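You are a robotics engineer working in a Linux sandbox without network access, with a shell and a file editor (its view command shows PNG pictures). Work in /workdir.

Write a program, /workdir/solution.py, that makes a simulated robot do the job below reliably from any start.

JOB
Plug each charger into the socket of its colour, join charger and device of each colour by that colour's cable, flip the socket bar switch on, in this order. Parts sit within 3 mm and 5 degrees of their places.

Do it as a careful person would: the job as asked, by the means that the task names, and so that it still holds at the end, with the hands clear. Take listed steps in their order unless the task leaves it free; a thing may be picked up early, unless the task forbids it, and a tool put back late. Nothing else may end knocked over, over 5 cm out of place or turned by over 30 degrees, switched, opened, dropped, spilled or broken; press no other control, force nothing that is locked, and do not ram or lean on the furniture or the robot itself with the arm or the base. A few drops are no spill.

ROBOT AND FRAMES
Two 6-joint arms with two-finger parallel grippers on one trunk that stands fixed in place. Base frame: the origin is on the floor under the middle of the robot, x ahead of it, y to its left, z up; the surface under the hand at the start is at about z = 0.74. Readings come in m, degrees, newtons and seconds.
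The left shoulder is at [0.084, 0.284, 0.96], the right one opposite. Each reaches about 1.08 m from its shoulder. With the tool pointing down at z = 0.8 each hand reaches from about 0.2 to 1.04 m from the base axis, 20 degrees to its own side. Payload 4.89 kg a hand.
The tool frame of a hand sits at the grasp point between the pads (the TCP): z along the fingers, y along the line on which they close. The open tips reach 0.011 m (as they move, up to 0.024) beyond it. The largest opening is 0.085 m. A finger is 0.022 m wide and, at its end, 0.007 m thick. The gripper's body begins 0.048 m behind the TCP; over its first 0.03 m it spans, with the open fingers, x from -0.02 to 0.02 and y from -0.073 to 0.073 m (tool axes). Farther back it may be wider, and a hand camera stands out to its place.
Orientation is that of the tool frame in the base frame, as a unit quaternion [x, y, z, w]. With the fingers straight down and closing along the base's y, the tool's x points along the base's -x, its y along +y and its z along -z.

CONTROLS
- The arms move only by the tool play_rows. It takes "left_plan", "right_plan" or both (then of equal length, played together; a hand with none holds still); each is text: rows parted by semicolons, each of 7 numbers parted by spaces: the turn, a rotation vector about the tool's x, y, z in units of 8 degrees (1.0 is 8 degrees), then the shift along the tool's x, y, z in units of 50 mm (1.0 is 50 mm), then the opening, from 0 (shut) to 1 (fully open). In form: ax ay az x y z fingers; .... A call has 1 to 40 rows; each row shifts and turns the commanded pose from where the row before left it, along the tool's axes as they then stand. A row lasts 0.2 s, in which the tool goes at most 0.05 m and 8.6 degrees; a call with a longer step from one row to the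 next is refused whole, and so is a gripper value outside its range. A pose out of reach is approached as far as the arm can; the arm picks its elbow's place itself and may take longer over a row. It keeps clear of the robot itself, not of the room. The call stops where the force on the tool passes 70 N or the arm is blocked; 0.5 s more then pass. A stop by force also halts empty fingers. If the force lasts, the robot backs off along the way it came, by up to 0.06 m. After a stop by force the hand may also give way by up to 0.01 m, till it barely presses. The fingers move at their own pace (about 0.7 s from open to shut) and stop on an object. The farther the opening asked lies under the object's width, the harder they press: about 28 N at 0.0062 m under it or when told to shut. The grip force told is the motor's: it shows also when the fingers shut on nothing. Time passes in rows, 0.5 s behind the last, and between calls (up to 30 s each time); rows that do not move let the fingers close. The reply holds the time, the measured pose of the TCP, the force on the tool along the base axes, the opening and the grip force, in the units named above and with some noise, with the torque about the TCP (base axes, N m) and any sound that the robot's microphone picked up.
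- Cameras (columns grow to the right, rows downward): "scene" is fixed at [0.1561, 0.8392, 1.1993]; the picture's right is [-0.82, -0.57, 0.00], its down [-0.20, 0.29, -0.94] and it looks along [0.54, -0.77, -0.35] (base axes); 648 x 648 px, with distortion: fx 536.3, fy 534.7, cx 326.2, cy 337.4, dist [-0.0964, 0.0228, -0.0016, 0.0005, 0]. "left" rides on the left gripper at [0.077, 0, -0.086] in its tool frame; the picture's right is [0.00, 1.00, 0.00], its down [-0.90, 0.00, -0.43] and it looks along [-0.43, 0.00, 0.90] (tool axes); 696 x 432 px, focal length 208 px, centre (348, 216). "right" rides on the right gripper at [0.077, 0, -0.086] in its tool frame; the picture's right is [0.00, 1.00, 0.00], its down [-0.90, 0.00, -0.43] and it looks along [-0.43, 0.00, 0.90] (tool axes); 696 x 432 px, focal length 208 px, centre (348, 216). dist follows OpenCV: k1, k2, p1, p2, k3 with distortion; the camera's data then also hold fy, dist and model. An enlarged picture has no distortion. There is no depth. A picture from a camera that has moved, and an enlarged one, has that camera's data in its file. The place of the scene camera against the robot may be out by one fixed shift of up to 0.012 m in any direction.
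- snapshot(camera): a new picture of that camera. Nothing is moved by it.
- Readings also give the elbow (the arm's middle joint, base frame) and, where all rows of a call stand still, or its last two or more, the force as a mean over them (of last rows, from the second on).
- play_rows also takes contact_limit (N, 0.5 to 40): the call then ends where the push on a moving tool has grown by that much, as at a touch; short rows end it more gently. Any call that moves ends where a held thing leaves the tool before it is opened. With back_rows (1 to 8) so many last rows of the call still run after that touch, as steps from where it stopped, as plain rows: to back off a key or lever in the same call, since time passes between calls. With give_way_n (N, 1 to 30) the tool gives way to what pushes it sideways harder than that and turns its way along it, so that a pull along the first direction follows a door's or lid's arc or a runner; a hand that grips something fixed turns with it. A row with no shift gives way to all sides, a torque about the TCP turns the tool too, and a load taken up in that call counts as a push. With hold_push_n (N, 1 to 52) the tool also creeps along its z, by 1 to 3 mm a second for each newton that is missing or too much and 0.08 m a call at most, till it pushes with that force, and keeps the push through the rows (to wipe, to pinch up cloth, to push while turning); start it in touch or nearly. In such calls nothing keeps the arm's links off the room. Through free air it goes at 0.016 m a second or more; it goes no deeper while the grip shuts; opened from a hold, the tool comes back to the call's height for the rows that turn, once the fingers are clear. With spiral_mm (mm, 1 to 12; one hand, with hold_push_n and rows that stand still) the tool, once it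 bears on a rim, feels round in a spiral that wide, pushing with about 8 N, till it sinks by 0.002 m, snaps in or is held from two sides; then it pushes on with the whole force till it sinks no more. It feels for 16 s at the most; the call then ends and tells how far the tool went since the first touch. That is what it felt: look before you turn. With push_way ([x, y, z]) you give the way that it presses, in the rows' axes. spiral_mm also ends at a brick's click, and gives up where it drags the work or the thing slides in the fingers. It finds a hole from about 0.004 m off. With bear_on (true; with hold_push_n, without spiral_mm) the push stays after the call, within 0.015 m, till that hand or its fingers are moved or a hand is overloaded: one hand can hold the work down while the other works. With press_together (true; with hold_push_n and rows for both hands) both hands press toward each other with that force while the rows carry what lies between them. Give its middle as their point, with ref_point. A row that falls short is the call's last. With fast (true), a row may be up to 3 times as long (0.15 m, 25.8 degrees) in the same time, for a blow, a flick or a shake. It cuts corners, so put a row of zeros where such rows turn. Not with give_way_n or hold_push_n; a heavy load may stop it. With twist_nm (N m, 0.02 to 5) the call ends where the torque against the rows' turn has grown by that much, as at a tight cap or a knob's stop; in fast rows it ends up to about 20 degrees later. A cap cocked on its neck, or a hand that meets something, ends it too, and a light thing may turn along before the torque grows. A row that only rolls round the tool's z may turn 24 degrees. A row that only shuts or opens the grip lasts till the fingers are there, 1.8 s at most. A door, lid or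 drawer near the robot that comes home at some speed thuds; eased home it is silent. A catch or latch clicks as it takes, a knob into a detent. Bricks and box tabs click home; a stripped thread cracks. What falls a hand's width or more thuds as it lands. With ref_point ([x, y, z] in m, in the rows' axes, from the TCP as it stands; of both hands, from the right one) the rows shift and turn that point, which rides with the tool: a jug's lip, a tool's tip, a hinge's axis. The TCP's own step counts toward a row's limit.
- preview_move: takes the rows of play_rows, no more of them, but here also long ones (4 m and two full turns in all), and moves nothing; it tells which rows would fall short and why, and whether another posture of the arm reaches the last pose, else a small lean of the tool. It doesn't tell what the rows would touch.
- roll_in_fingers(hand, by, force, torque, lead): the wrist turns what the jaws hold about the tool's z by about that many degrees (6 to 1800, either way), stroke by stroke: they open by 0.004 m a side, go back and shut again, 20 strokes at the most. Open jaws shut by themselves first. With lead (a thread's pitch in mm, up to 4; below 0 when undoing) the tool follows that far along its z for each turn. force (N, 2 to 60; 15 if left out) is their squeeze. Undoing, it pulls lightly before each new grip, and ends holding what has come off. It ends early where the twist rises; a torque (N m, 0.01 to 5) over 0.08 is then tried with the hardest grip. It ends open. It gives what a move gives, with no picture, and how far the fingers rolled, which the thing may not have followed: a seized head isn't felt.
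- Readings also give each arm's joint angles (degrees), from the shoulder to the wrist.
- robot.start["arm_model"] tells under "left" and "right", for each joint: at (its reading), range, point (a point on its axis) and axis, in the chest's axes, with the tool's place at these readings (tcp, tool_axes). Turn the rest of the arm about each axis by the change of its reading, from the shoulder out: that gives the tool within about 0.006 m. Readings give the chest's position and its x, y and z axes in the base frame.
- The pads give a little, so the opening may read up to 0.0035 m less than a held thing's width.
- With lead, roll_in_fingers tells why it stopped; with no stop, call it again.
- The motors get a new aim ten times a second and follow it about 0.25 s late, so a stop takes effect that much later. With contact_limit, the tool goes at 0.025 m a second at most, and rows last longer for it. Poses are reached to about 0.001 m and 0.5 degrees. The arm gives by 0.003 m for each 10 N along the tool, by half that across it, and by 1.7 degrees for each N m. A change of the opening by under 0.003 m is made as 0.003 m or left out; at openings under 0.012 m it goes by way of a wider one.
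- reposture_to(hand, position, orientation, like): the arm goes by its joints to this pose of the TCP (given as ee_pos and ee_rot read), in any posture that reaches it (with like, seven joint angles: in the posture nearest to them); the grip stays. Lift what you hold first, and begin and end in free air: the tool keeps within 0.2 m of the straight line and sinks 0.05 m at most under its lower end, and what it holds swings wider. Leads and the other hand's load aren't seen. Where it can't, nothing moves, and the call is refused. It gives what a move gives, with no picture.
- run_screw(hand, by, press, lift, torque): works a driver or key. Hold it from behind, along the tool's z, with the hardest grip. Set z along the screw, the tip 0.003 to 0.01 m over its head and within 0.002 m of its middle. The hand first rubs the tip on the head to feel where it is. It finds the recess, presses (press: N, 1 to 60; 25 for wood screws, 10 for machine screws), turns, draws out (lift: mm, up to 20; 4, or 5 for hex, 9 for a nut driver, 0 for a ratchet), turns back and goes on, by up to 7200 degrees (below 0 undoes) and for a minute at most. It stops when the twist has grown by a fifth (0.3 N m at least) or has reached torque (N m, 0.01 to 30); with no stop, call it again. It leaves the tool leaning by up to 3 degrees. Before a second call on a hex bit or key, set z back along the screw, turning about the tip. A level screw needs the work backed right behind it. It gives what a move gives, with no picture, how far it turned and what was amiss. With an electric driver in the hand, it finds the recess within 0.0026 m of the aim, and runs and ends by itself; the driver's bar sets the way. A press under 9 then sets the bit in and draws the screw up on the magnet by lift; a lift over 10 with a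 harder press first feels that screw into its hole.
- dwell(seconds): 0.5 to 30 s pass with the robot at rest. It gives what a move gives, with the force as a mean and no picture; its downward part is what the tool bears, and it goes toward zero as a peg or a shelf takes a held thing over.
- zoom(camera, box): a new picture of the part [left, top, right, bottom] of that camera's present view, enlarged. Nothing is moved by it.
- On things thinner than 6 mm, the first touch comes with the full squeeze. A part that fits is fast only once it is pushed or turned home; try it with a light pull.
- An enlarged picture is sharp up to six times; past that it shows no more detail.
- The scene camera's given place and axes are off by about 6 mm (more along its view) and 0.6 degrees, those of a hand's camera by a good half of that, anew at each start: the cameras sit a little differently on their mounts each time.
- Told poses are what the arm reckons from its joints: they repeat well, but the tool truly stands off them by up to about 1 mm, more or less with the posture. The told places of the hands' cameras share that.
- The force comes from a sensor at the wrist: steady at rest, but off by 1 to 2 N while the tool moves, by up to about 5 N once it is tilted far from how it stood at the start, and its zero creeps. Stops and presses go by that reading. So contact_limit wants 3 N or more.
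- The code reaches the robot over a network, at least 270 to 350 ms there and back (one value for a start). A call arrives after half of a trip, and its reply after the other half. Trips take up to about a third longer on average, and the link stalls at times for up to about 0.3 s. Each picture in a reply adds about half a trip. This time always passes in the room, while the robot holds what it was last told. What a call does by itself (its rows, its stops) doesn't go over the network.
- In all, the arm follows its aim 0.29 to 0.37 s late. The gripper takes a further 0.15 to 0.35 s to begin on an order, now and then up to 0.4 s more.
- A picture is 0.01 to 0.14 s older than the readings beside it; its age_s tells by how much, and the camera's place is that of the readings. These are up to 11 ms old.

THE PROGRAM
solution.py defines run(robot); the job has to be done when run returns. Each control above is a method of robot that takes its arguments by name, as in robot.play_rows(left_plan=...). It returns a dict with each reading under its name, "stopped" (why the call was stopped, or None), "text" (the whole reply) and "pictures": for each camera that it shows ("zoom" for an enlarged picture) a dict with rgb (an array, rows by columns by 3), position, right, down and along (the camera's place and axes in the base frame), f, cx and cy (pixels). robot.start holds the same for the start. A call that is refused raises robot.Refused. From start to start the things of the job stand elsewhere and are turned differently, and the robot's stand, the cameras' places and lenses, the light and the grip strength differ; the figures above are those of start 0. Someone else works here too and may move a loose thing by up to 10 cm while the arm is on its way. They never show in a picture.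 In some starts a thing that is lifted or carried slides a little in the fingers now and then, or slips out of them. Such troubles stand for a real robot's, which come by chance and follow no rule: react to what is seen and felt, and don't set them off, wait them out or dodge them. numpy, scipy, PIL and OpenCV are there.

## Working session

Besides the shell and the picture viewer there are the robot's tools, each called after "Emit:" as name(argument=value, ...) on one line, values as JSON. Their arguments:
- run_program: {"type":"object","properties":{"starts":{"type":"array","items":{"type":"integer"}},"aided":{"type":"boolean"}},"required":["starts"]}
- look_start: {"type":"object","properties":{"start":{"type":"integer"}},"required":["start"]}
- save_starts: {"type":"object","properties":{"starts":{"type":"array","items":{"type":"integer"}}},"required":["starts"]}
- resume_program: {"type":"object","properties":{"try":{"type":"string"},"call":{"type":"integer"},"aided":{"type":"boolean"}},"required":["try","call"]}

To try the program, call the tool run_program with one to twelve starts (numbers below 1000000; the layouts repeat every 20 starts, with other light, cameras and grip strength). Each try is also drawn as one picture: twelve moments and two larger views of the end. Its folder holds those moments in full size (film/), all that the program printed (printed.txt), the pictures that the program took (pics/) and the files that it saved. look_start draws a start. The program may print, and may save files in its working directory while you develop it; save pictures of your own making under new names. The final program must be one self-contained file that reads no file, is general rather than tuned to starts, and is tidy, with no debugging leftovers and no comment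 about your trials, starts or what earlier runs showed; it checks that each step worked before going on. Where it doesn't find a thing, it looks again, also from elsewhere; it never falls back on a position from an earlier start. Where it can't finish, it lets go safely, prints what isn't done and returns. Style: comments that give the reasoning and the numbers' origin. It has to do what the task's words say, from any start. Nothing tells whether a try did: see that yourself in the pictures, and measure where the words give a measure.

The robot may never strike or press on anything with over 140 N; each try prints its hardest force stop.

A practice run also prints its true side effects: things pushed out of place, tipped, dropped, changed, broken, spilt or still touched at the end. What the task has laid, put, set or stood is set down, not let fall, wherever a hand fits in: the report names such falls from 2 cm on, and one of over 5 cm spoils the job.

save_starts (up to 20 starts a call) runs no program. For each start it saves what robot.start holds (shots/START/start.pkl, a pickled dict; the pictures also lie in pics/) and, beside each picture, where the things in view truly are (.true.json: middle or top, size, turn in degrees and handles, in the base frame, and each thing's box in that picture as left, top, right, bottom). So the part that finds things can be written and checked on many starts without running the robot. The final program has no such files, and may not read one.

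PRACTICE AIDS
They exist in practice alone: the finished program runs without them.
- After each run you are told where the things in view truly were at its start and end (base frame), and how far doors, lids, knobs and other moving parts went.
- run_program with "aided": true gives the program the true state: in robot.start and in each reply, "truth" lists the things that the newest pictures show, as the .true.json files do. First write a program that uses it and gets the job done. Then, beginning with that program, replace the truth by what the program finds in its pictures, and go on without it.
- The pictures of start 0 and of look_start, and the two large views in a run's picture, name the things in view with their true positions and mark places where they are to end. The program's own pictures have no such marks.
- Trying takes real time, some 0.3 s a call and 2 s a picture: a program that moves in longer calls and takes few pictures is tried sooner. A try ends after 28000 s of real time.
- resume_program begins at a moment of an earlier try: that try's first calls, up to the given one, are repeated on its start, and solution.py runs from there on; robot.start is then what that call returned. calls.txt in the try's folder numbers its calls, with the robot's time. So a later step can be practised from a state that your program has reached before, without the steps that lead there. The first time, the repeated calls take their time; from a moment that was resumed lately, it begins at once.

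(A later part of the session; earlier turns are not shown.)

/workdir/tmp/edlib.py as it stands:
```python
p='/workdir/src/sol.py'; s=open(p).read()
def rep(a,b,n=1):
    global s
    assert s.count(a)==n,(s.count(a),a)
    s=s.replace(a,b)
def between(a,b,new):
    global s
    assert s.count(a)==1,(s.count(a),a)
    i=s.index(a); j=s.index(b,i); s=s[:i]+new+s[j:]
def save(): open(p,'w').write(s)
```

```bash
cd /workdir && ls && md5sum solution.py src/final_041.py tmp/f.py && wc -l solution.py src/final_041.py tmp/f.py && cat tmp/ed52.py
```

```text
build.py
cal0.py
cal1.py
cal2.py
cal3.py
cal4.py
cl.py
col.py
kin.py
lm.py
m1.py
m2.py
m3.py
m4.py
m5.py
mock.py
mont.py
orth.py
pf.py
pf2.py
pics
pl.py
runs
shots
solution.py
src
start0
t1.py
t10.py
t11.py
t12.py
t13.py
t14.py
t15.py
t16.py
t17.py
t18.py
t19.py
t2.py
t20.py
t21.py
t22.py
t23.py
t3.py
t4.py
t5.py
t6.py
t7.py
t8.py
t9.py
tab.py
tmp
tr.sh
v
vis0.py
309c60b9f4847022c1966c1fc1f8d46c  solution.py
c89e1927d951f083ab54deba2de8ac3a  src/final_041.py
85124d706f280d2756254a7cc2e649bb  tmp/f.py
  1538 solution.py
  1447 src/final_041.py
  1458 tmp/f.py
  4443 total
exec(open('/workdir/tmp/edlib.py').read())
rep('''            slid = best_fit(np.linspace(0, 1.2 * play, 9) if kind is CHARGER else [0],
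                            range(-30, 31, 5))
''','''            sinks, most = (np.linspace(0, 1.2 * play, 9), 45) if kind is CHARGER else ([0], 30)
            slid = best_fit(sinks, range(-most, most + 1, 5))
''')
rep('''        if support <= 0.5 or abs(angles(DOWN @ hand.grip[0])[1]) > 18:
''','''        if support <= 0.5 or abs(hand.tipping()) > 18:
''')
rep('''    def bringing(self, pose):
''','''    def tipping(self):
        """The held thing's pitch in the fingers."""
        return angles(DOWN @ self.grip[0])[1]

    def bringing(self, pose):
''')
rep('''            met = depth()
            tell("t")  #D
            if met > -3:                  # else it has slid in the fingers, and is far off
''','''            if kind is CHARGER:           # pushed after a slide, it would lever itself out
                self.see_held(hand, thing)
            met = depth()
            tell("t")  #D
            # It has slid in the fingers if it stands 3 mm short, or farther aside than is felt round.
            if met > -3 and np.linalg.norm(aside()) < 5:
''')
rep('''        def entered():
''','''        def aside():
            return nose(hand.place, hand.axes) - depth() * way

        def entered():
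''')
rep('''                aside = nose(*stood) - depth() * way
                dragged = aside * (1 - 1 / max(np.linalg.norm(aside), 1)) * (kind in PLUGS)
''','''                dragged = aside() * (1 - 1 / max(np.linalg.norm(aside()), 1)) * (kind in PLUGS)
''')
rep('''        self.lay_down(hand, thing, level(goal, goal[3]), doubt=kind.body[2])
''','''        # Leaning by over 30 degrees to level it, the hand would bring its camera down on others.
        pitch = hand.tipping() - np.clip(hand.tipping(), -30, 30)
        self.lay_down(hand, thing, np.r_[goal[:4], pitch, 0], doubt=kind.body[2])
''')
rep("# It has slid in the fingers if it stands 3 mm short, or farther aside than is felt round.","# Standing 3 mm short, or farther aside than is felt round, it has slid in the fingers.")
save()
```

```bash
cd /workdir && diff src/final_041.py tmp/f.py
```

```text
764a765,768
>     def tipping(self):
>         """The held thing's pitch in the fingers."""
>         return angles(DOWN @ self.grip[0])[1]
> 
1082,1083c1086,1087
<             slid = best_fit(np.linspace(0, 1.2 * play, 9) if kind is CHARGER else [0],
<                             range(-30, 31, 5))
---
>             sinks, most = (np.linspace(0, 1.2 * play, 9), 45) if kind is CHARGER else ([0], 30)
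>             slid = best_fit(sinks, range(-most, most + 1, 5))
1090c1094
<         if support <= 0.5 or abs(angles(DOWN @ hand.grip[0])[1]) > 18:
---
>         if support <= 0.5 or abs(hand.tipping()) > 18:
1246a1251,1253
>         def aside():
>             return nose(hand.place, hand.axes) - depth() * way
> 
1262a1270,1271
>             if kind is CHARGER:           # pushed after a slide, it would lever itself out
>                 self.see_held(hand, thing)
1264c1273,1274
<             if met > -3:                  # else it has slid in the fingers, and is far off
---
>             # Standing 3 mm short, or farther aside than is felt round, it has slid in the fingers.
>             if met > -3 and np.linalg.norm(aside()) < 5:
1279,1280c1289
<                 aside = nose(*stood) - depth() * way
<                 dragged = aside * (1 - 1 / max(np.linalg.norm(aside), 1)) * (kind in PLUGS)
---
>                 dragged = aside() * (1 - 1 / max(np.linalg.norm(aside()), 1)) * (kind in PLUGS)
1325c1334,1336
<         self.lay_down(hand, thing, level(goal, goal[3]), doubt=kind.body[2])
---
>         # Leaning by over 30 degrees to level it, the hand would bring its camera down on others.
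>         pitch = hand.tipping() - np.clip(hand.tipping(), -30, 30)
>         self.lay_down(hand, thing, np.r_[goal[:4], pitch, 0], doubt=kind.body[2])
```

```bash
cd /workdir && sed -n 1,420p tmp/f.py
```

```text
"""Plug in the chargers, cable each to the device of its colour, and switch the socket bar on.

Everything is found with the two hand cameras: first roughly by colour, then closely by fitting
a thing's outline to two pictures taken from either side of it. The left hand serves the socket
bar. The devices lie on a loose board, so one hand holds that down while the other pushes a plug in.

Units are mm, degrees and newtons, in the base frame. A pose is [x, y, z, yaw, pitch, roll]; a
plug points along its own x, and a port's x leads into it.
"""
from collections import Counter, namedtuple
from contextlib import suppress
from functools import partial

import cv2
import numpy as np
from scipy import ndimage
from scipy.optimize import least_squares
from scipy.spatial.transform import Rotation

X, Y, Z = np.eye(3)

# The robot, from its data sheet and its arm model.
DOWN = np.diag([-1.0, 1.0, -1.0])         # tool axes with the fingers straight down
CAMERA = np.array([77.0, 0.0, -86.0])     # a hand camera's place in the tool frame
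CAMERA_AXES = np.array([[0, -0.9025, -0.4307], [1, 0, 0], [0, -0.4307, 0.9025]])
FOCAL, PICTURE = 208.0, np.array([696, 432])
FINGERTIP = 24.0                          # how far nearly shut fingers reach beyond the TCP
OPEN = 85.0
STIFFNESS = 4.3                           # N per mm that the arm gives to a level push

# Heights of the parts over the desk. They only start a search; each is measured before a touch.
DESK = 740.0
BOARD_TOP = DESK + 28
SOCKET_LEVEL = DESK + 39.5
TALLEST_DEVICE = DESK + 62
CARRY = DESK + 46                         # a carried thing's underside: over trays and cables,
                                          # yet a short drop should it slip
CLEAR = DESK + 120                        # a TCP this high takes the fingertips over everything
PARKED = np.array([330, 420, DESK + 270])     # where the left hand waits; the right one mirrors it
MAP_CORNER = np.array([250, -700])        # plans of the desk: one pixel a mm, from this corner
MAP_SIZE = (850, 1400)

# Ranges of hue, and least saturation, once the picture's colour cast is taken out.
HUES = {"red": (-18, 16, 0.30), "yellow": (39, 70, 0.35), "green": (100, 170, 0.18),
        "purple": (252, 310, 0.20), "wood": (18, 39, 0.28)}
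# Weights of R, G and B that set each colour off from grey.
TINTS = {"red": (1, -0.5, -0.5), "yellow": (0.6, 0.4, -1), "green": (-0.8, 1, -0.2),
         "purple": (0.2, -1, 0.8)}
COLOURS = tuple(TINTS)

# The parts' own sizes. body and nose (prongs or metal shell): length, width, height; level: the
# usual height of its middle where it lies; slot: the opening it goes into; push: a third more
# than it takes to snap it home.
Kind = namedtuple("Kind", "name body rounding nose level slot push")
CHARGER = Kind("charger", (56.5, 40.1, 27.1), 5.0, (15.8, 14.0, 6.3), DESK + 35, None, 28)
WIDE = Kind("wide plug", (23.5, 16.1, 9.0), 2.5, (10.0, 12.0, 4.6), DESK + 8, (12.35, 4.85), 28)
SMALL = Kind("small plug", (23.5, 12.6, 8.1), 2.5, (6.7, 7.5, 2.6), DESK + 8, (9.25, 3.42), 20)
ROCKER = Kind("rocker", (39.0, 21.0, 5.5), 0.8, None, DESK + 81, None, None)
PLUGS = WIDE, SMALL


class Trouble(Exception):
    """A step did not work out; the message says what was seen or felt."""


# ---------------------------------------------------------------- geometry

def turned(yaw=0.0, pitch=0.0, roll=0.0):
    """Axes turned by these angles; a pitch above zero lifts the x axis."""
    return Rotation.from_euler("ZYX", [yaw, -pitch, roll], degrees=True).as_matrix()


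def angles(axes):
    return Rotation.from_matrix(axes).as_euler("ZYX", degrees=True) * [1, -1, 1]


def tool(yaw=0.0, pitch=0.0, roll=0.0):
    """Tool axes, fingers down and the camera behind; a pitch above zero swings them forward."""
    return turned(yaw, pitch, roll) @ DOWN


def level(point, yaw=0.0):
    return np.r_[point[:3], yaw, 0.0, 0.0]


def placed(points, pose):
    return np.asarray(points, float) @ turned(*pose[3:]).T + pose[:3]


def shifted(pose, ahead=0.0, left=0.0, up=0.0):
    return np.r_[pose[:3] + turned(pose[3]) @ [ahead, left, up], pose[3:]]


def wrapped(angle):
    return (angle + 180) % 360 - 180


def distance(a, b):
    return np.linalg.norm(a[:2] - b[:2])


def slant(pose):
    """Pitch and roll of a lying thing. A few degrees are the pictures' noise, and count as none."""
    return pose[4:] * (abs(pose[4:]) > [4, 9])


def toppled(pose):
    """Whether a charger is rolled so far that a grip on its sides would turn it on edge."""
    return abs(pose[5]) > 25


def grid(spans, step):
    """All points of a grid that reaches so far to both sides along each axis."""
    axes = [np.arange(-int(span / step), int(span / step) + 1) * step for span in spans]
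    return np.stack(np.meshgrid(*axes, indexing="ij"), -1).reshape(-1, len(spans))


def corners(half):
    return np.array([[i, j, k] for i in (-1, 1) for j in (-1, 1) for k in (-1, 1)]) * half


def softened(misses):
    """Misses whose squares give Cauchy's loss, so that a false match counts little in a fit."""
    return (np.sign(misses) * np.sqrt(np.log1p(misses ** 2))).ravel()


def tip(kind):
    """How far the end of the nose stands ahead of the body's middle."""
    return kind.body[0] / 2 + kind.nose[0]


# ---------------------------------------------------------------- pictures

class View:
    """A hand camera's picture with its geometry, corrected for how the camera really sits."""

    def __init__(self, picture, offset, mount, cast):
        self.picture, self.cast = picture, cast
        self.focal = picture["f"]
        self.centre = np.array([picture["cx"], picture["cy"]]) - 0.5
        told = np.array([picture["right"], picture["down"], picture["along"]]).T
        told = Rotation.from_matrix(told).as_matrix()
        self.eye = np.array(picture["position"]) * 1000 - offset + told @ mount[:3]
        self.axes = told @ Rotation.from_rotvec(mount[3:] / 1000).as_matrix()
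        self.layers = {}

    def pixel(self, points):
        seen = (np.asarray(points) - self.eye) @ self.axes
        return self.centre + self.focal * seen[..., :2] / seen[..., 2:]

    def ray(self, pixels):
        flat = (np.asarray(pixels) - self.centre) / self.focal
        return np.concatenate([flat, np.ones_like(flat[..., :1])], -1) @ self.axes.T

    def shows(self, points):
        pixels = self.pixel(points)
        return (pixels > 0).all() and (pixels < self.picture["rgb"].shape[1::-1]).all()

    def layer(self, name):
        """How strongly each pixel shows a colour, is 'not' that colour, or is dark.

        All are ratios to the brightness, so that shade and exposure matter little."""
        if name not in self.layers:
            rgb = cv2.GaussianBlur(self.picture["rgb"].astype(np.float32), (0, 0), 0.9)
            brightness = rgb.mean(2) + 15
            if name in ("dark", "metal"):
                self.layers[name] = -60 * np.log(brightness)
            elif name.startswith("not "):
                self.layers[name] = -self.layer(name[4:])
            else:
                self.layers[name] = 100 * (rgb @ np.float32(TINTS[name])) / brightness
        return self.layers[name]

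    def mask(self, colour, glare=False):
        """Where a colour shows. glare takes in overexposed pixels, which keep but a tinge of it
        and, with the camera's gain, may read a tenth under white."""
        if "hsv" not in self.layers:
            rgb = cv2.GaussianBlur(self.picture["rgb"].astype(np.float32), (0, 0), 0.7)
            self.layers["hsv"] = cv2.cvtColor(rgb / np.float32(255 * self.cast), cv2.COLOR_RGB2HSV)
        hue, saturation, value = cv2.split(self.layers["hsv"])
        low, high, least = HUES[colour]
        coloured = (saturation > least) | (glare & (saturation > 0.1) & (value > 0.86))
        return (((hue - low) % 360 < high - low) & coloured & (value > 0.1)).astype(np.float32)

    @staticmethod
    def sample(image, pixels):
        column, row = np.moveaxis(np.rint(pixels).astype(int), -1, 0)
        return image[row.clip(0, image.shape[0] - 1), column.clip(0, image.shape[1] - 1)]

    def plan(self, image, z, corner=MAP_CORNER, size=MAP_SIZE, scale=1.0):
        """An image of this view laid onto the level plane z: columns along x, rows along y."""
        lens = np.array([[self.focal, 0, self.centre[0]], [0, self.focal, self.centre[1]], Z])
        warp = lens @ self.axes.T @ np.c_[scale * X, scale * Y, np.r_[corner, z] - self.eye]
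        return cv2.warpPerspective(image, warp, size, flags=cv2.INTER_LINEAR | cv2.WARP_INVERSE_MAP)

    def edges(self, name, pixels, normals, reach):
        """Along each normal, the place within reach where a layer falls most steeply."""
        steps = np.arange(-reach - 1, reach + 1.01, 0.25)
        across = normals[:, None] * steps[:, None]
        along = (normals[:, ::-1] * [-1, 1])[:, None] * np.arange(-2, 3)[:, None]
        places = pixels[:, None, None] + across[:, :, None] + along[:, None]
        profile = ndimage.map_coordinates(self.layer(name), [places[..., 1], places[..., 0]],
                                          order=1, cval=np.nan).mean(2)
        fall = -4 * ndimage.gaussian_filter1d(np.nan_to_num(profile), 3, order=1, mode="nearest")
        if name == "metal":               # bright or dark, by what it mirrors
            fall = abs(fall)
        peak = fall.argmax(1).clip(1, len(steps) - 2)
        before, top, after = (fall[np.arange(len(peak)), peak + k] for k in (-1, 0, 1))
        found = ~np.isnan(profile).any(1) & (abs(steps[peak]) < reach + 0.3) & (top > 1)
        offset = steps[peak] + (before - after) / (8 * (before - 2 * top + after) - 1e-9)
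        return pixels + normals * offset[:, None], found


def colour_cast(rgb):
    """The tint of the room's grey things, which fill most of a wide picture."""
    rgb = rgb.reshape(-1, 3).astype(float)
    brightness = rgb.mean(1)
    grey = (np.ptp(rgb, axis=1) < 0.25 * rgb.max(1)) & (brightness > 40) & (brightness < 235)
    return np.median(rgb[grey] / brightness[grey, None], 0)


# ---------------------------------------------------------------- outlines of things

# One convex piece of a thing: the layer it shows in, its vertices, and which of its outline counts.
Part = namedtuple("Part", "layer vertices counts", defaults=[None])


def rounded_box(size, radius, chamfer):
    length, width, height = size
    arc = np.linspace(0, np.pi / 2, 5)
    return np.array([(end * (length / 2 - back),
                      side * (width / 2 - radius + (radius - inset) * np.cos(a)),
                      top * (height / 2 - radius + (radius - inset) * np.sin(a)))
                     for end in (-1, 1) for back, inset in ((0, chamfer), (chamfer, 0))
                     for side in (-1, 1) for top in (-1, 1) for a in arc])


def upright(width, height):
    return corners([0, width / 2, height / 2])[:4]


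def shape(colour, kind, held=False):
    if kind in (CHARGER, ROCKER):
        # The pads mirror the colour, which blurs the sides wherever they are seen against them.
        return [Part(colour, rounded_box(kind.body, kind.rounding, kind.rounding / 4),
                     lambda points: (points[:, 0] < -14) | (points[:, 0] > 26.5) | (not held))]

    def body_counts(points):
        # The cable hides the middle of the rear edge, and the pads hide the sides.
        x, y = points[:, 0], points[:, 1]
        return ((x > -10) | (abs(y) > 3.4)) & ((abs(x) > 10.5) | (not held))

    front = kind.body[0] / 2
    shell = rounded_box(kind.nose, 1.0 if kind is SMALL else 0.1, 0.05)
    return [Part(colour, rounded_box(kind.body, kind.rounding, 0.4), body_counts),
            Part("metal", shell + (front + kind.nose[0] / 2) * X,
                 lambda points: points[:, 0] > front + 3.5)]


def port_shape(colour, kind):
    if kind is not CHARGER:
        return [Part("dark", upright(*kind.slot))]

    def straight(points):
        return (abs(points[:, 1]) < 21) | (abs(points[:, 2] + 1.8) < 15)

    # A socket has a round-cornered frame of colour, 5.3 mm wide; a charger sits 1.8 mm high in it.
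    return [Part(colour, upright(63.0, 51.7) - 1.8 * Z, straight),
            Part("not " + colour, upright(52.4, 41.1) - 1.8 * Z, straight)]


def outline(view, part, pose, gap=4):
    """Points of a part along its outline in a view, with their outward normals in the picture."""
    pixels = view.pixel(placed(part.vertices, pose))
    hull = cv2.convexHull(pixels.astype(np.float32), returnPoints=False)[:, 0]
    points, normals = [], []
    for i, j in zip(hull, np.roll(hull, -1)):
        side = pixels[j] - pixels[i]
        count = int(np.linalg.norm(side) / gap)
        for k in range(count):
            normal = side[::-1] * [1, -1] / np.linalg.norm(side)
            normals.append(normal * np.sign(normal @ (pixels[i] - pixels[hull].mean(0))))
            points.append(part.vertices[i]
                          + (part.vertices[j] - part.vertices[i]) * (k + 0.5) / count)
    points, normals = np.reshape(points, (-1, 3)), np.reshape(normals, (-1, 2))
    counts = part.counts(points) if part.counts else slice(None)
    return points[counts], normals[counts]


def search(views, parts, poses, shifts, band=3):
    """Of these poses with each of these shifts, the one with most contrast across the outline.

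    Each side weighs the same, or a long dark line would pass for a slot."""
    best, best_score = None, -np.inf
    for pose in poses:
        score = np.zeros(len(shifts))
        for view in views:
            moved = view.pixel(pose[:3] + shifts) - view.pixel(pose[:3])
            for part in parts:
                points, normals = outline(view, part, pose, gap=6)
                pixels = view.pixel(placed(points, pose)) + moved[:, None]
                layer = cv2.GaussianBlur(view.layer(part.layer), (0, 0), band / 3)
                contrast = np.tanh((view.sample(layer, pixels - band * normals)
                                    - view.sample(layer, pixels + band * normals)) / 20)
                side = np.rint(np.arctan2(*normals.T) / (np.pi / 2)).astype(int) % 4
                weights = 1 / np.bincount(side)[side]
                score += (abs(contrast) @ weights / 2 if part.layer == "metal"
                          else contrast @ weights)
        if score.max() > best_score:
            best, best_score = np.r_[pose[:3] + shifts[score.argmax()], pose[3:]], score.max()
    return best


def fit(views, parts, pose, leeway, off):
    """Pull a pose onto the edges in the pictures, which may at first lie so many mm off.

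    leeway is how far each of the pose's numbers may be out. Returns the pose and the share of
    its outline that then lies on an edge, to within 0.3 mm or 1.5 pixels."""
    start, leeway = np.array(pose, float), np.array(leeway, float)
    change = np.zeros(6)                  # in units of the leeway
    pixels_a_mm = views[0].focal / np.linalg.norm(start[:3] - views[0].eye)
    for reach in [*np.geomspace(max(off * pixels_a_mm, 4), 3, 4), 3]:
        pose, matches, total = start + change * leeway, [], 0
        for view in views:
            for part in parts:
                points, normals = outline(view, part, pose)
                # Any edge passes for metal, so that counts only once the body is nearly right.
                if len(points) and (part.layer != "metal" or reach < 9):
                    edge, found = view.edges(part.layer, view.pixel(placed(points, pose)),
                                             normals, reach)
                    matches.append((view, points[found], normals[found], edge[found]))
                    total += len(points)

        def misses(trial):
            axes, middle = turned(*(start + trial * leeway)[3:]), (start + trial * leeway)[:3]
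            return np.concatenate([((view.pixel(points @ axes.T + middle) - edge) * normals).sum(1)
                                   for view, points, normals, edge in matches] + [[]])

        def costs(trial, noise=max(0.6, reach / 5)):
            return np.r_[softened(misses(trial) / noise), 1.5 * trial]

        change = least_squares(costs, change, method="lm", xtol=1e-4, ftol=1e-5).x
    pose = start + change * leeway
    support = (abs(misses(change)) < max(0.3 * pixels_a_mm, 1.5)).sum() / max(total, 1)
    return pose, support


# ---------------------------------------------------------------- finding things by colour

def disc(diameter):
    return cv2.getStructuringElement(cv2.MORPH_ELLIPSE, (diameter, diameter))


def patches(view, mask, z, thinnest, gaps=1):
    """Patches of a mask on the plane z, thin lines left out: (pose, length, width) of each."""
    plan = (view.plan(mask, z) > 0.5).astype(np.uint8)
    plan = cv2.morphologyEx(plan, cv2.MORPH_CLOSE, disc(gaps))
    contours = cv2.findContours(cv2.morphologyEx(plan, cv2.MORPH_OPEN, disc(thinnest)),
                                cv2.RETR_EXTERNAL, cv2.CHAIN_APPROX_SIMPLE)[0]
    for contour in contours:
        middle, (length, width), yaw = cv2.minAreaRect(contour)
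        if width > length:
            length, width, yaw = width, length, yaw + 90
        yield level(np.r_[middle + MAP_CORNER, z], wrapped(yaw)), length + 1, width + 1


def places_in(plan):
    return np.argwhere(plan)[:, ::-1] + MAP_CORNER


def middle_of_things(view, side):
    """The middle of the stretch that coloured things take up on one side of the desk, or None."""
    coloured = sum(view.mask(colour) for colour in COLOURS)
    plan = (view.plan(coloured, BOARD_TOP) > 0.5).astype(np.uint8)
    places = places_in(cv2.morphologyEx(plan, cv2.MORPH_OPEN, disc(7)))
    places = places[places[:, 1] * side > 0]
    return np.percentile(places, [1, 99], axis=0).mean(0) if len(places) > 2000 else None


# A rectangle on the desk: the pose of its middle, and half its length and width.
Area = namedtuple("Area", "pose half")


def within(area, points, margin=0.0):
    local = (points[..., :2] - area.pose[:2]) @ turned(area.pose[3])[:2, :2]
    return (abs(local) < np.add(area.half, margin)).all(-1)


def find_board(view):
    """The devices' board, heading away from the robot. Its near side adds some 15 mm to it."""
    for pose, length, width in patches(view, view.mask("wood"), BOARD_TOP, 3):
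        if 300 < length < 480 and 150 < width < 240:
            pose[3] = wrapped(2 * (pose[3] + 90)) / 2
            return Area(pose, np.array([width, length]) / 2)
    return None


def find_rests(view, board):
    """Places on the board's far half with bare wood all round, wide enough for shut fingers."""
    bare = cv2.morphologyEx((view.plan(view.mask("wood"), BOARD_TOP) > 0.5).astype(np.uint8),
                            cv2.MORPH_CLOSE, disc(3))
    places = places_in(ndimage.distance_transform_edt(bare) > 15)
    return places[within(Area(shifted(board.pose, board.half[0] + 15), board.half), places)]


def find_device(view, board, colour):
    """The middle of a device's near side, which holds its port."""
    plan = (view.plan(view.mask(colour), BOARD_TOP) > 0.5).astype(np.uint8)
    plan[plan > 0] = within(board, places_in(plan), 5)
    labels, count = ndimage.label(plan)
    if not count:
        return None
    # A phone shows only a rim of colour, so the largest patch counts with all that it encloses.
    rim = np.argwhere(labels == 1 + np.bincount(labels[labels > 0] - 1).argmax())[:, ::-1]
    solid = cv2.fillConvexPoly(np.zeros_like(plan), cv2.convexHull(rim.astype(np.int32)), 1)
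    axes = turned(board.pose[3])[:2, :2]
    local = places_in(solid) @ axes
    if len(local) < 1500:
        return None
    near = local[local[:, 0] < local[:, 0].min() + 12]
```

```bash
cd /workdir && sed -n 420,900p tmp/f.py
```

```text
    near = local[local[:, 0] < local[:, 0].min() + 12]
    front = axes @ [np.percentile(near[:, 0], 10), near[:, 1].mean()]
    return level(np.r_[front, BOARD_TOP + 10], board.pose[3])


def find_clearings(view, radius):
    """Places on the desk with no colour and no edge within a radius."""
    shade = cv2.GaussianBlur(view.plan(view.layer("dark"), DESK + 4), (0, 0), 2)
    busy = np.hypot(*np.gradient(shade)) > 0.9
    busy |= view.plan(1 - sum(view.mask(colour) for colour in HUES), DESK + 4) < 0.5
    return places_in(ndimage.distance_transform_edt(~busy) > radius)


def find_sockets(view):
    """Each colour's socket: a ring of that colour, upright, with none of it inside or outside."""
    places = np.c_[grid((240, 420), 3.0), np.zeros(161 * 281)] + [0, 0, SOCKET_LEVEL]
    places[:, :2] += view.eye[:2] + [280, 0]
    ring = np.array([[0, y, z] for y in (-29, 29) for z in (-10, 10)]
                    + [[0, y, z] for y in (-14, 14) for z in (-23, 23)])
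    pixels = [view.pixel(places[:, None] + size * ring) for size in (0.72, 1.0, 1.28)]
    contrast = []
    for colour in COLOURS:
        inside, on, outside = (view.sample(view.layer(colour), p) for p in pixels)
        contrast.append(on - np.maximum(inside, outside))
    strongest = np.argmax(np.mean(contrast, 2), 0)      # red and yellow show in each other's layer
    sockets = {}
    for index, colour in enumerate(COLOURS):
        score = np.tanh(contrast[index] / 10).mean(1) * (strongest == index)
        if score.max() > 0.7:
            sockets[colour] = places[score.argmax()]
    if len(sockets) < len(COLOURS):
        return {}
    return in_a_row(sockets)


def in_a_row(sockets):
    """The sockets' poses, all heading square to the line through them."""
    row = np.array(list(sockets.values()))
    yaw = -np.degrees(np.arctan(np.polyfit(row[:, 1], row[:, 0], 1)[0]))
    return {key: level(place, yaw) for key, place in sockets.items()}


def spot(view, colour, kind, glare=False):
    """Rough poses of the things of this colour and kind that lie in a view, the likeliest first."""
    length, width, height = kind.body
    plug, mask, leeway, found = kind in PLUGS, view.mask(colour, glare), [5, 5, 2, 10, 0, 0], []

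    def cable_behind(way):
        rear = grid((4, 3, 0), 1.0) - (length / 2 + 8) * X
        return view.sample(mask, view.pixel(placed(rear, way))).sum()

    def prongs_ahead(way):
        # Two thin lines 12.5 mm apart, light or dark.
        middles = np.c_[[length / 2 + 12] * 4, [0] * 4, [-3, 0, 3, 6]]
        pixels = view.pixel(placed(grid((2, 14, 0), 0.5) + middles[:, None], way))
        shade = view.sample(view.layer("dark"), pixels).reshape(4, 9, -1).mean(1)
        left, right = shade[:, :-10] - shade[:, 5:-5], shade[:, 10:] - shade[:, 5:-5]
        line = np.maximum(np.minimum(left, right), np.minimum(-left, -right))
        return np.minimum(line[:, :-25], line[:, 25:]).max()

    # Cables are 4 mm thick and letters 9 mm high; seen at a slant, a thing's sides add to its size.
    for pose, long, short in patches(view, mask, kind.level, 9 if plug else 15, 1 if plug else 11):
        if not (0.75 * length < long < 1.2 * length + 1.3 * height
                and 0.6 * width < short < 1.2 * width + 1.3 * height
                and view.shows(pose[:3] + corners([long / 2 + 6, long / 2 + 6, 0]))):
            continue
        if plug:
            # The outline tells its kind and its line, the cable which way along that it points.
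            ways = [max((level(pose, wrapped(pose[3] + turn + end)) for end in (0, 180)),
                        key=cable_behind) for turn in (0, 90)]
            pose, support, seen = max(((*fit([view], shape(colour, other), way, leeway, 4), other)
                                       for other in PLUGS for way in ways),
                                      key=lambda trial: trial[1])
            if seen is kind:
                found.append((pose, support))
        else:
            # A charger lies in its tray or 21.5 mm lower on the desk; on its side, 6.5 mm higher.
            lies = [(0, 0), (21.5, 0), (-6.5, 90), (15, 90)] if kind is CHARGER else [(0, 0)]
            sight = (pose[:3] - view.eye) / (view.eye[2] - pose[2])
            fits = [fit([view], shape(colour, kind), pose + [*lower * sight, 0, 0, roll], leeway, 8)
                    for lower, roll in lies]
            pose, support = max(fits, key=lambda pair: pair[1] - 0.15 * toppled(pair[0]))
            ways = [level(pose, wrapped(pose[3] + turn)) for turn in (0, 180)]
            # In doubt, as on its side where one prong hides the other, it is taken to face the bar.
            found.append((max(ways, key=lambda way: prongs_ahead(way) * (not toppled(pose))
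                              + 1.5 * np.cos(np.radians(way[3]))), support))
    return [pose for pose, support in sorted(found, key=lambda pair: -pair[1]) if support > 0.45]


def measure_lying(views, thing, rough):
    """A spotted thing's pose, and how well it fits, from two views.

    The first left open how high it lies, say on a rim or a cable; the second tells."""
    parts, sight = shape(*thing), (rough[:3] - views[0].eye) / (views[0].eye[2] - rough[2])

    def tilted(pose, tilts, shifts, band):
        pose = search(views, parts, [pose + [0, 0, 0, 0, *tilt] for tilt in tilts], shifts, band)
        return fit(views, parts, pose, [5, 5, 3, 5, 8, 8], 1 + band / 3)

    pose = search(views[1:], parts[:1], [rough], grid([26], 1.0) * sight)
    pose, support = fit(views, parts, pose, [5, 5, 3, 5, 3, 3], 3)
    if support < 0.85:                    # it may lie aslant
        trial = tilted(pose, grid((24, 24), 12.0), grid((4, 4, 4), 1.0), 3)
        pose, support = trial if trial[1] > support + 0.05 else (pose, support)
    if support < 0.8 and thing[1] is CHARGER:     # after a fall, it may lie any way up
        shifts = grid([28], 2.0) * sight + grid((4, 4, 0), 2.0)[:, None]
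        trial = tilted(rough, grid((36, 90), 18.0), shifts.reshape(-1, 3), 6)
        pose, support = trial if trial[1] > max(support + 0.05, 0.65) else (pose, support)
    return pose, support


def lettered(view, colour, pose):
    """Whether a charger's top has its print. That gives a contrast of 11 or more, grain up to 5.

    Its lower half is left out, as something beside a toppled charger may hide that."""
    face = grid((16, 12, 0), 0.5).reshape(65, -1, 3) + CHARGER.body[2] / 2 * Z
    upper, contrast = face[..., 1] * np.sin(np.radians(pose[5])) > -2, 0
    for layer in colour, "dark":
        shade = view.sample(view.layer(layer), view.pixel(placed(face, pose)))
        contrast += np.percentile(abs(shade - ndimage.gaussian_filter(shade, 5))[upper], 90)
    return contrast > 7


# ---------------------------------------------------------------- how a camera sits

def match_features(views, target):
    """Pixels of the same spots in all views (NaN where unseen), matched on plans of the desk."""
    scale, half = 0.45, np.array([110, 170])
    corner, size = target[:2] - half, tuple(int(n) for n in 2 * half / scale)
    sift = cv2.SIFT_create(3000, contrastThreshold=0.004)
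    features = []
    for view in views:
        grey = cv2.cvtColor(view.picture["rgb"], cv2.COLOR_RGB2GRAY)
        plan = view.plan(grey, target[2], corner, size, scale)
        shown = cv2.erode(view.plan(np.full_like(grey, 255), target[2], corner, size, scale),
                          disc(21))
        keys = list({key.pt: key for key in sift.detect(plan, shown)}.values())
        for key in keys:
            key.angle = 0                 # all plans lie the same way round
        keys, descriptors = sift.compute(plan, keys)
        if len(keys) < 20:
            raise Trouble("too little detail in the pictures to calibrate a camera")
        places = (np.array([key.pt for key in keys]) - 0.25) * scale + corner
        features.append((np.c_[places, np.full(len(keys), target[2])], descriptors))
    first, first_descriptors = features[0]
    tracks = np.full((len(first), len(views), 2), np.nan)
    tracks[:, 0] = views[0].pixel(first)
    for index in range(1, len(views)):
        places, descriptors = features[index]
        near = (np.linalg.norm(first[:, None] - places, axis=2) < 25).astype(np.uint8)
        for pair in cv2.BFMatcher().knnMatch(first_descriptors, descriptors, k=2, mask=near):
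            if len(pair) == 2 and pair[0].distance < 0.75 * pair[1].distance:
                tracks[pair[0].queryIdx, index] = views[index].pixel(places[pair[0].trainIdx])
    return tracks[(~np.isnan(tracks[..., 0])).sum(1) >= 2]


def solve_mount(pictures, offset, target):
    """The camera's shift (mm) and turn (mrad) on its mount that make the rays of each spot meet.

    The unknowns are in units of their usual spread: 3 mm and 5 mrad for the mount, and for each
    picture 0.12 mm, by which the arm's reading of its place wavers."""
    def mount(unknowns):
        return unknowns[:6] * [3, 3, 3, 5, 5, 5]

    def views_with(unknowns):
        return [View(picture, offset + 0.12 * waver, mount(unknowns), None)
                for picture, waver in zip(pictures, unknowns[6:].reshape(-1, 3))]

    def misses(unknowns, tracks):
        views, seen, pixels = views_with(unknowns), ~np.isnan(tracks[..., 0]), np.nan_to_num(tracks)
        rays = np.stack([view.ray(pixels[:, i]) for i, view in enumerate(views)], 1)
        rays /= np.linalg.norm(rays, axis=2, keepdims=True)
        across = (np.eye(3) - rays[..., None] * rays[..., None, :]) * seen[..., None, None]
        pull = np.einsum("tvij,vj->ti", across, [view.eye for view in views])
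        spots = np.linalg.solve(across.sum(1) + 1e-9 * np.eye(3), pull[..., None])[..., 0]
        off = np.stack([view.pixel(spots) for view in views], 1) - pixels
        return off * seen[..., None], spots

    unknowns = np.zeros(6 + 3 * len(pictures))
    tracks = match_features(views_with(unknowns), target)
    # False matches are shed in rounds, as the pixels allowed shrink to the pictures' noise.
    for noise, allowed in ((4, 25), (2, 8), (1, 3), (0.5, 1.5), (0.4, 1.2)):
        off, spots = misses(unknowns, tracks)
        good = tracks[(abs(off).max((1, 2)) < allowed) & (abs(spots[:, 2] - target[2]) < 60)]
        if len(good) < 30:
            raise Trouble("too few spots agree to calibrate a camera")
        unknowns = least_squares(
            lambda trial: np.r_[softened(misses(trial, good)[0] / noise), trial],
            unknowns, method="lm", xtol=1e-3, ftol=1e-4).x
    return mount(unknowns)


# ---------------------------------------------------------------- a hand

class Hand:
    """One arm with its fingers and camera. Rows are steps, so it keeps the pose last aimed at."""

    def __init__(self, robot, side):
        self.robot, self.side, self.sign = robot, side, 1 if side == "left" else -1
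        self.base = 1000 * (np.array(robot.start["chest position"])
                            + robot.start["arm_model"][side]["point"][0])
        self.read(robot.start)
        self.resync()
        self.asked = OPEN                 # the opening that the next rows ask for
        self.grip = None                  # a held thing's (axes, middle) in the tool frame
        self.width = 0.0                  # and the opening with which it was taken
        self.snapped = False              # whether it has been heard to snap home
        self.mount, self.offsets, self.cast = np.zeros(6), [], None
        self.parked, self.way_back = False, []

    def read(self, reply):
        self.reply = reply
        self.place = 1000 * np.array(reply[self.side + "_ee_pos"])
        self.axes = Rotation.from_quat(reply[self.side + "_ee_rot"]).as_matrix()
        self.opening = 1000 * reply[self.side + "_opening"]
        self.force = np.array(reply[self.side + "_contact_force"])
        self.torque = np.array(reply[self.side + "_ft_torque"])

    def resync(self, lead=0.0):
        """Take the aim from the readings; under load it leads them by what the arm gives."""
        self.aim, self.samples = (self.place + lead, self.axes), 1

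    # The arm's links, from its model: 425 and 392 mm, which span 795 mm with the elbow still well
    # bent; the wrist adds 100 mm, stands 133 mm to the side and lies 242 mm behind the TCP.

    def beyond_reach(self, place, axes=DOWN):
        wrist = place - 242 * axes[:, 2] - self.base
        return np.hypot(wrist[..., 0], wrist[..., 1]) - 100 - np.sqrt(795 ** 2 - wrist[..., 2] ** 2)

    def facing(self, place):
        """The yaw at which the last joint is in the middle of its 350 degrees."""
        x, y = place[:2] - self.base[:2]
        return np.degrees(np.arctan2(y, x) + self.sign * np.arcsin(133 / max(np.hypot(x, y), 200)))

    def can_turn(self, place, yaw):
        return abs(wrapped(yaw - self.facing(place))) < 165

    def can_take(self, pose):
        """Whether it gets at a thing, rolled as that lies, well clear of the parked other hand."""
        axes = tool(pose[3], 0, np.clip(slant(pose)[1], -40, 40))
        return (self.beyond_reach(pose[:3] + 25 * Z, axes) < -5 and self.can_turn(pose, pose[3])
                and distance(pose, PARKED * [1, -self.sign, 1]) > 200)

    def rows(self, way, step):
        rows, (place, axes) = [], self.aim
        for goal, goal_axes in way:
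            ends = []
            for p, a in ((place, axes), (goal, goal_axes)):
                yaw, pitch, roll = angles(a @ DOWN)
                ends.append(np.r_[p, self.facing(p) + wrapped(yaw - self.facing(p)), pitch, roll])
            change = ends[1] - ends[0]
            count = max(np.linalg.norm(change[:3]) / step, np.linalg.norm(change[3:]) / 7.5, 1)
            for pose in np.linspace(*ends, int(np.ceil(count)) + 1)[1:]:
                turn = Rotation.from_matrix(axes.T @ tool(*pose[3:])).as_rotvec(degrees=True)
                rows.append([*turn / 8, *axes.T @ (pose[:3] - place) / 50])
                place, axes = pose[:3], tool(*pose[3:])
        return rows

    def play(self, rows, **options):
        for first in range(0, len(rows), 40):
            plan = "; ".join(" ".join(f"{value:.5f}" for value in [*row, self.asked / OPEN])
                             for row in rows[first:first + 40])
            try:
                self.read(self.robot.play_rows(**{self.side + "_plan": plan}, **options))
            except self.robot.Refused as refusal:
                self.resync()
                raise Trouble(f"the {self.side} arm refused a move ({refusal})") from refusal
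            self.parked = False
            self.snapped |= "snap" in self.reply["text"]
            if self.reply["stopped"]:
                break
        if self.grip and self.opening < self.width - 4:
            self.grip = None
            self.resync()
            raise Trouble("it slipped out of the fingers")

    def go(self, *way, step=45, still=1, free=True):
        """Move through (place, axes) poses; free says that the hand is to end in free air."""
        self.play(self.rows(way, step) + [[0] * 6] * still)
        self.aim = way[-1]
        miss = self.place - self.aim[0]
        if self.reply["stopped"] or np.linalg.norm(miss) > 40:
            self.resync()
            raise Trouble(f"the {self.side} hand did not get where it was sent")
        if free and np.linalg.norm(miss) > 2:
            self.resync()
        elif free:
            # Poses are reached to some 0.4 mm; the mean of the misses is the error of the aim kept.
            self.samples = min(self.samples + 1, 6)
            turn = Rotation.from_matrix(self.axes @ self.aim[1].T).as_rotvec() / self.samples
            self.aim = (self.aim[0] + miss / self.samples,
                        Rotation.from_rotvec(turn).as_matrix() @ self.aim[1])

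    def travel(self, place, axes):
        """Take the empty hand over everything to a pose, or as near to it as the arm reaches."""
        outward = np.r_[place[:2] - self.base[:2], 0]
        place = place - max(self.beyond_reach(place, axes), 0) * outward / np.linalg.norm(outward)
        way = [(place, axes)]
        if distance(place, self.aim[0]) > 70:
            if place[2] < CLEAR:
                way.insert(0, (np.r_[place[:2], CLEAR], axes))
            if self.aim[0][2] < CLEAR:
                way.insert(0, (np.r_[self.aim[0][:2], CLEAR], self.aim[1]))
        self.go(*way)

    def park(self):
        """Draw back and up on the arm's own side, out of the other's way."""
        if self.way_back:
            way, self.way_back = self.way_back, []
            self.go(*way)
        if not self.parked:
            self.travel(PARKED * [1, self.sign, 1], DOWN)
            self.parked = True

    def touch(self, near, beyond, axes, force=5):
        """Go briskly to near and slowly on toward beyond; says whether something was met."""
        brisk, self.aim = self.rows([(near, axes)], 5), (near, axes)
        self.play(brisk + self.rows([(beyond, axes)], 1.2), contact_limit=force)
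        self.aim = beyond, axes
        if self.reply["stopped"]:
            self.resync()
        return bool(self.reply["stopped"])

    def press(self, way, force, seconds, **options):
        """Push along a way with a steady force, which builds up by some 25 N a second."""
        self.play([[0] * 6] * round(seconds / 0.2), hold_push_n=force,
                  push_way=[float(value) for value in self.axes.T @ way], **options)
        self.resync(0.0 if self.reply["stopped"] else way * max(-self.force @ way, 0) / STIFFNESS)

    def bearing_side(self):
        """Which fingertip stands on something, by the torque of a press: +1 for the left one."""
        unloaded = self.torque
        self.press(-Z, 10, 1.0)
        return np.sign(np.cross(Z, self.torque - unloaded) @ self.axes[:, 1])

    def fingers(self, opening):
        self.asked = opening
        self.play([[0] * 6])

    def regard_as_held(self, pose):
        self.grip = self.axes.T @ turned(*pose[3:]), self.axes.T @ (pose[:3] - self.place)

    def held_pose(self):
        return np.r_[self.place + self.axes @ self.grip[1], angles(self.axes @ self.grip[0])]

    def tipping(self):
        """The held thing's pitch in the fingers."""
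        return angles(DOWN @ self.grip[0])[1]

    def bringing(self, pose):
        """The tool's (place, axes) that put the held thing at a pose."""
        axes = turned(*pose[3:]) @ self.grip[0].T
        return pose[:3] - axes @ self.grip[1], axes

    def let_go(self):
        """Open by 4 mm a side, too little to meet a neighbour, and rise straight out."""
        self.grip = None
        self.fingers(min(self.opening + 8, OPEN))
        clear = np.r_[self.place[:2], max(self.place[2] + 30, CLEAR)]
        self.go((self.place + 30 * Z, self.axes), (clear, tool(angles(self.axes @ DOWN)[0])))

    def look(self, points=None, box=(0, 0, *PICTURE)):
        """A picture enlarged to take in these points, six times at most; else of a box."""
        if points is not None:
            seen = ((points - self.place - self.axes @ CAMERA) @ self.axes @ CAMERA_AXES
                    - self.mount[:3])
            pixels = FOCAL * seen[:, :2] / seen[:, 2:] + PICTURE / 2
            half = PICTURE / 2 * np.clip((np.ptp(pixels, axis=0) / PICTURE).max(), 1 / 6, 1)
            middle = np.clip((pixels.min(0) + pixels.max(0)) / 2, half, PICTURE - half)
            box = np.rint([*middle - half, *middle + half])
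        picture = self.robot.zoom(camera=self.side, box=[int(v) for v in box])["pictures"]["zoom"]
        # The camera's told place has a small fixed offset from where the arm's readings put it.
        self.offsets.append(1000 * np.array(picture["position"]) - self.place - self.axes @ CAMERA)
        if self.cast is None:
            self.cast = colour_cast(picture["rgb"])
        return View(picture, self.offset(), self.mount, self.cast)

    def offset(self):
        return np.median(self.offsets[:9], 0)

    def overlook(self, x, y, up=340):
        """A picture of the desk around (x, y) from high up, cut off short of the fingers."""
        self.asked = OPEN
        self.travel(np.array([x - up / 4, y, DESK + up]), tool(0, 15))
        return self.look(box=(146, 0, 550, 251))

    def calibrate(self, target):
        """The camera sits some mm off its told place. Looks at one spot, turned about every axis,
        show by how much; one from farther away tells a turn on the mount from a shift."""
        self.asked, pictures = OPEN, []
        sight = np.array([-0.3, 0, 0.954])    # in the tool frame, clear of the fingers
        for shift, turn in (((0, 0, 0), (0, 0, 0)), ((0, 70, 0), (0, 0, 0)),
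                            ((0, 0, 0), (35, 0, 20)), ((-20, 0, 0), (0, 22, 0)),
                            ((0, 0, 0), (-35, 0, -20)), ((-50, -40, 0), (0, 0, 0)),
                            ((-45, 0, 140), (0, 0, 0))):
            axes = tool(*turn)
            self.travel(target + shift - axes @ (250 * sight + CAMERA), axes)
            pictures.append(self.look(target + corners([70, 130, 0])).picture)
        self.mount = solve_mount(pictures, self.offset(), target)


# ---------------------------------------------------------------- the job

class Job:
    """What is known of the desk, and the steps of the work. A thing is a (colour, kind) pair."""

    def __init__(self, robot):
        self.left, self.right = Hand(robot, "left"), Hand(robot, "right")
        self.middles = {}                 # hand: the middle of its half of the things
        self.board = self.rests = self.bar = None
        self.ports = {}                   # thing: the opening that it goes into
        self.loose = {}                   # thing: where it was last seen lying
        self.seated = {}                  # thing: where it sits, plugged in
        self.failures = Counter()         # thing: how many goes at it have failed

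    def other(self, hand):
        return self.right if hand is self.left else self.left

    def plugger(self, thing):
        """The hand that plugs a thing in. For a device, the other has to get round to the board."""
        if thing[1] is SMALL and self.ports[thing][1] < self.board.pose[1] + self.board.half[1] / 2:
            return self.right
        return self.left

    # Finding things.

    def get_bearings(self):
        for hand in self.left, self.right:
            for x, y in (540, 250), (420, 150), (660, 350):
                hand.travel(np.array([x, hand.sign * y, DESK + 340]), tool(0, 10))
                self.middles[hand] = middle_of_things(hand.look(), hand.sign)
                if self.middles[hand] is not None:
                    break
            else:
                raise Trouble(f"nothing is to be seen on the {hand.side} of the desk")

        def survey(hand, half, turn):
            self.other(hand).park()
            hand.calibrate(np.r_[self.middles[hand] - [40, hand.sign * 30 * turn], BOARD_TOP - 3])
            half(turn)

        self.retry(partial(survey, self.right, self.survey_board), 4)
        self.retry(partial(survey, self.left, self.survey_bar), 4)

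    @staticmethod
    def retry(step, times=3):
        """Do a step until it works; it is told which turn this is, so as to vary its way."""
        for turn in range(times):
            try:
                return step(turn)
            except Trouble as trouble:
                if turn == times - 1:
                    raise trouble
        return None

    def overlook(self, hand, turn):
        """A picture of a hand's half of the desk, from another place at each turn."""
        self.other(hand).park()
        ahead, outward = [(0, 0), (70, 110), (-130, -90), (-130, 170)][turn % 4]
        return hand.overlook(*self.middles[hand] + [ahead, hand.sign * outward])

    def survey_board(self, turn):
        view = self.overlook(self.right, turn)
        self.board = find_board(view) or self.board
        devices = {(colour, SMALL): find_device(view, self.board, colour)
                   for colour in COLOURS if self.board and (colour, SMALL) not in self.seated}
        if not self.board or any(pose is None for pose in devices.values()):
            raise Trouble("the board with the devices is not to be seen")
        self.rests = find_rests(view, self.board)
        if not len(self.rests):
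            raise Trouble("the board has no bare place to hold it by")
        self.ports.update(devices)
        self.note_loose(view)

    def survey_bar(self, turn):
        view = self.overlook(self.left, turn)
        sockets = find_sockets(view)
        if not sockets:
            raise Trouble("the four sockets are not to be seen")
        self.ports.update({(colour, CHARGER): pose for colour, pose in sockets.items()})
        self.bar = np.mean(list(sockets.values()), 0)
```

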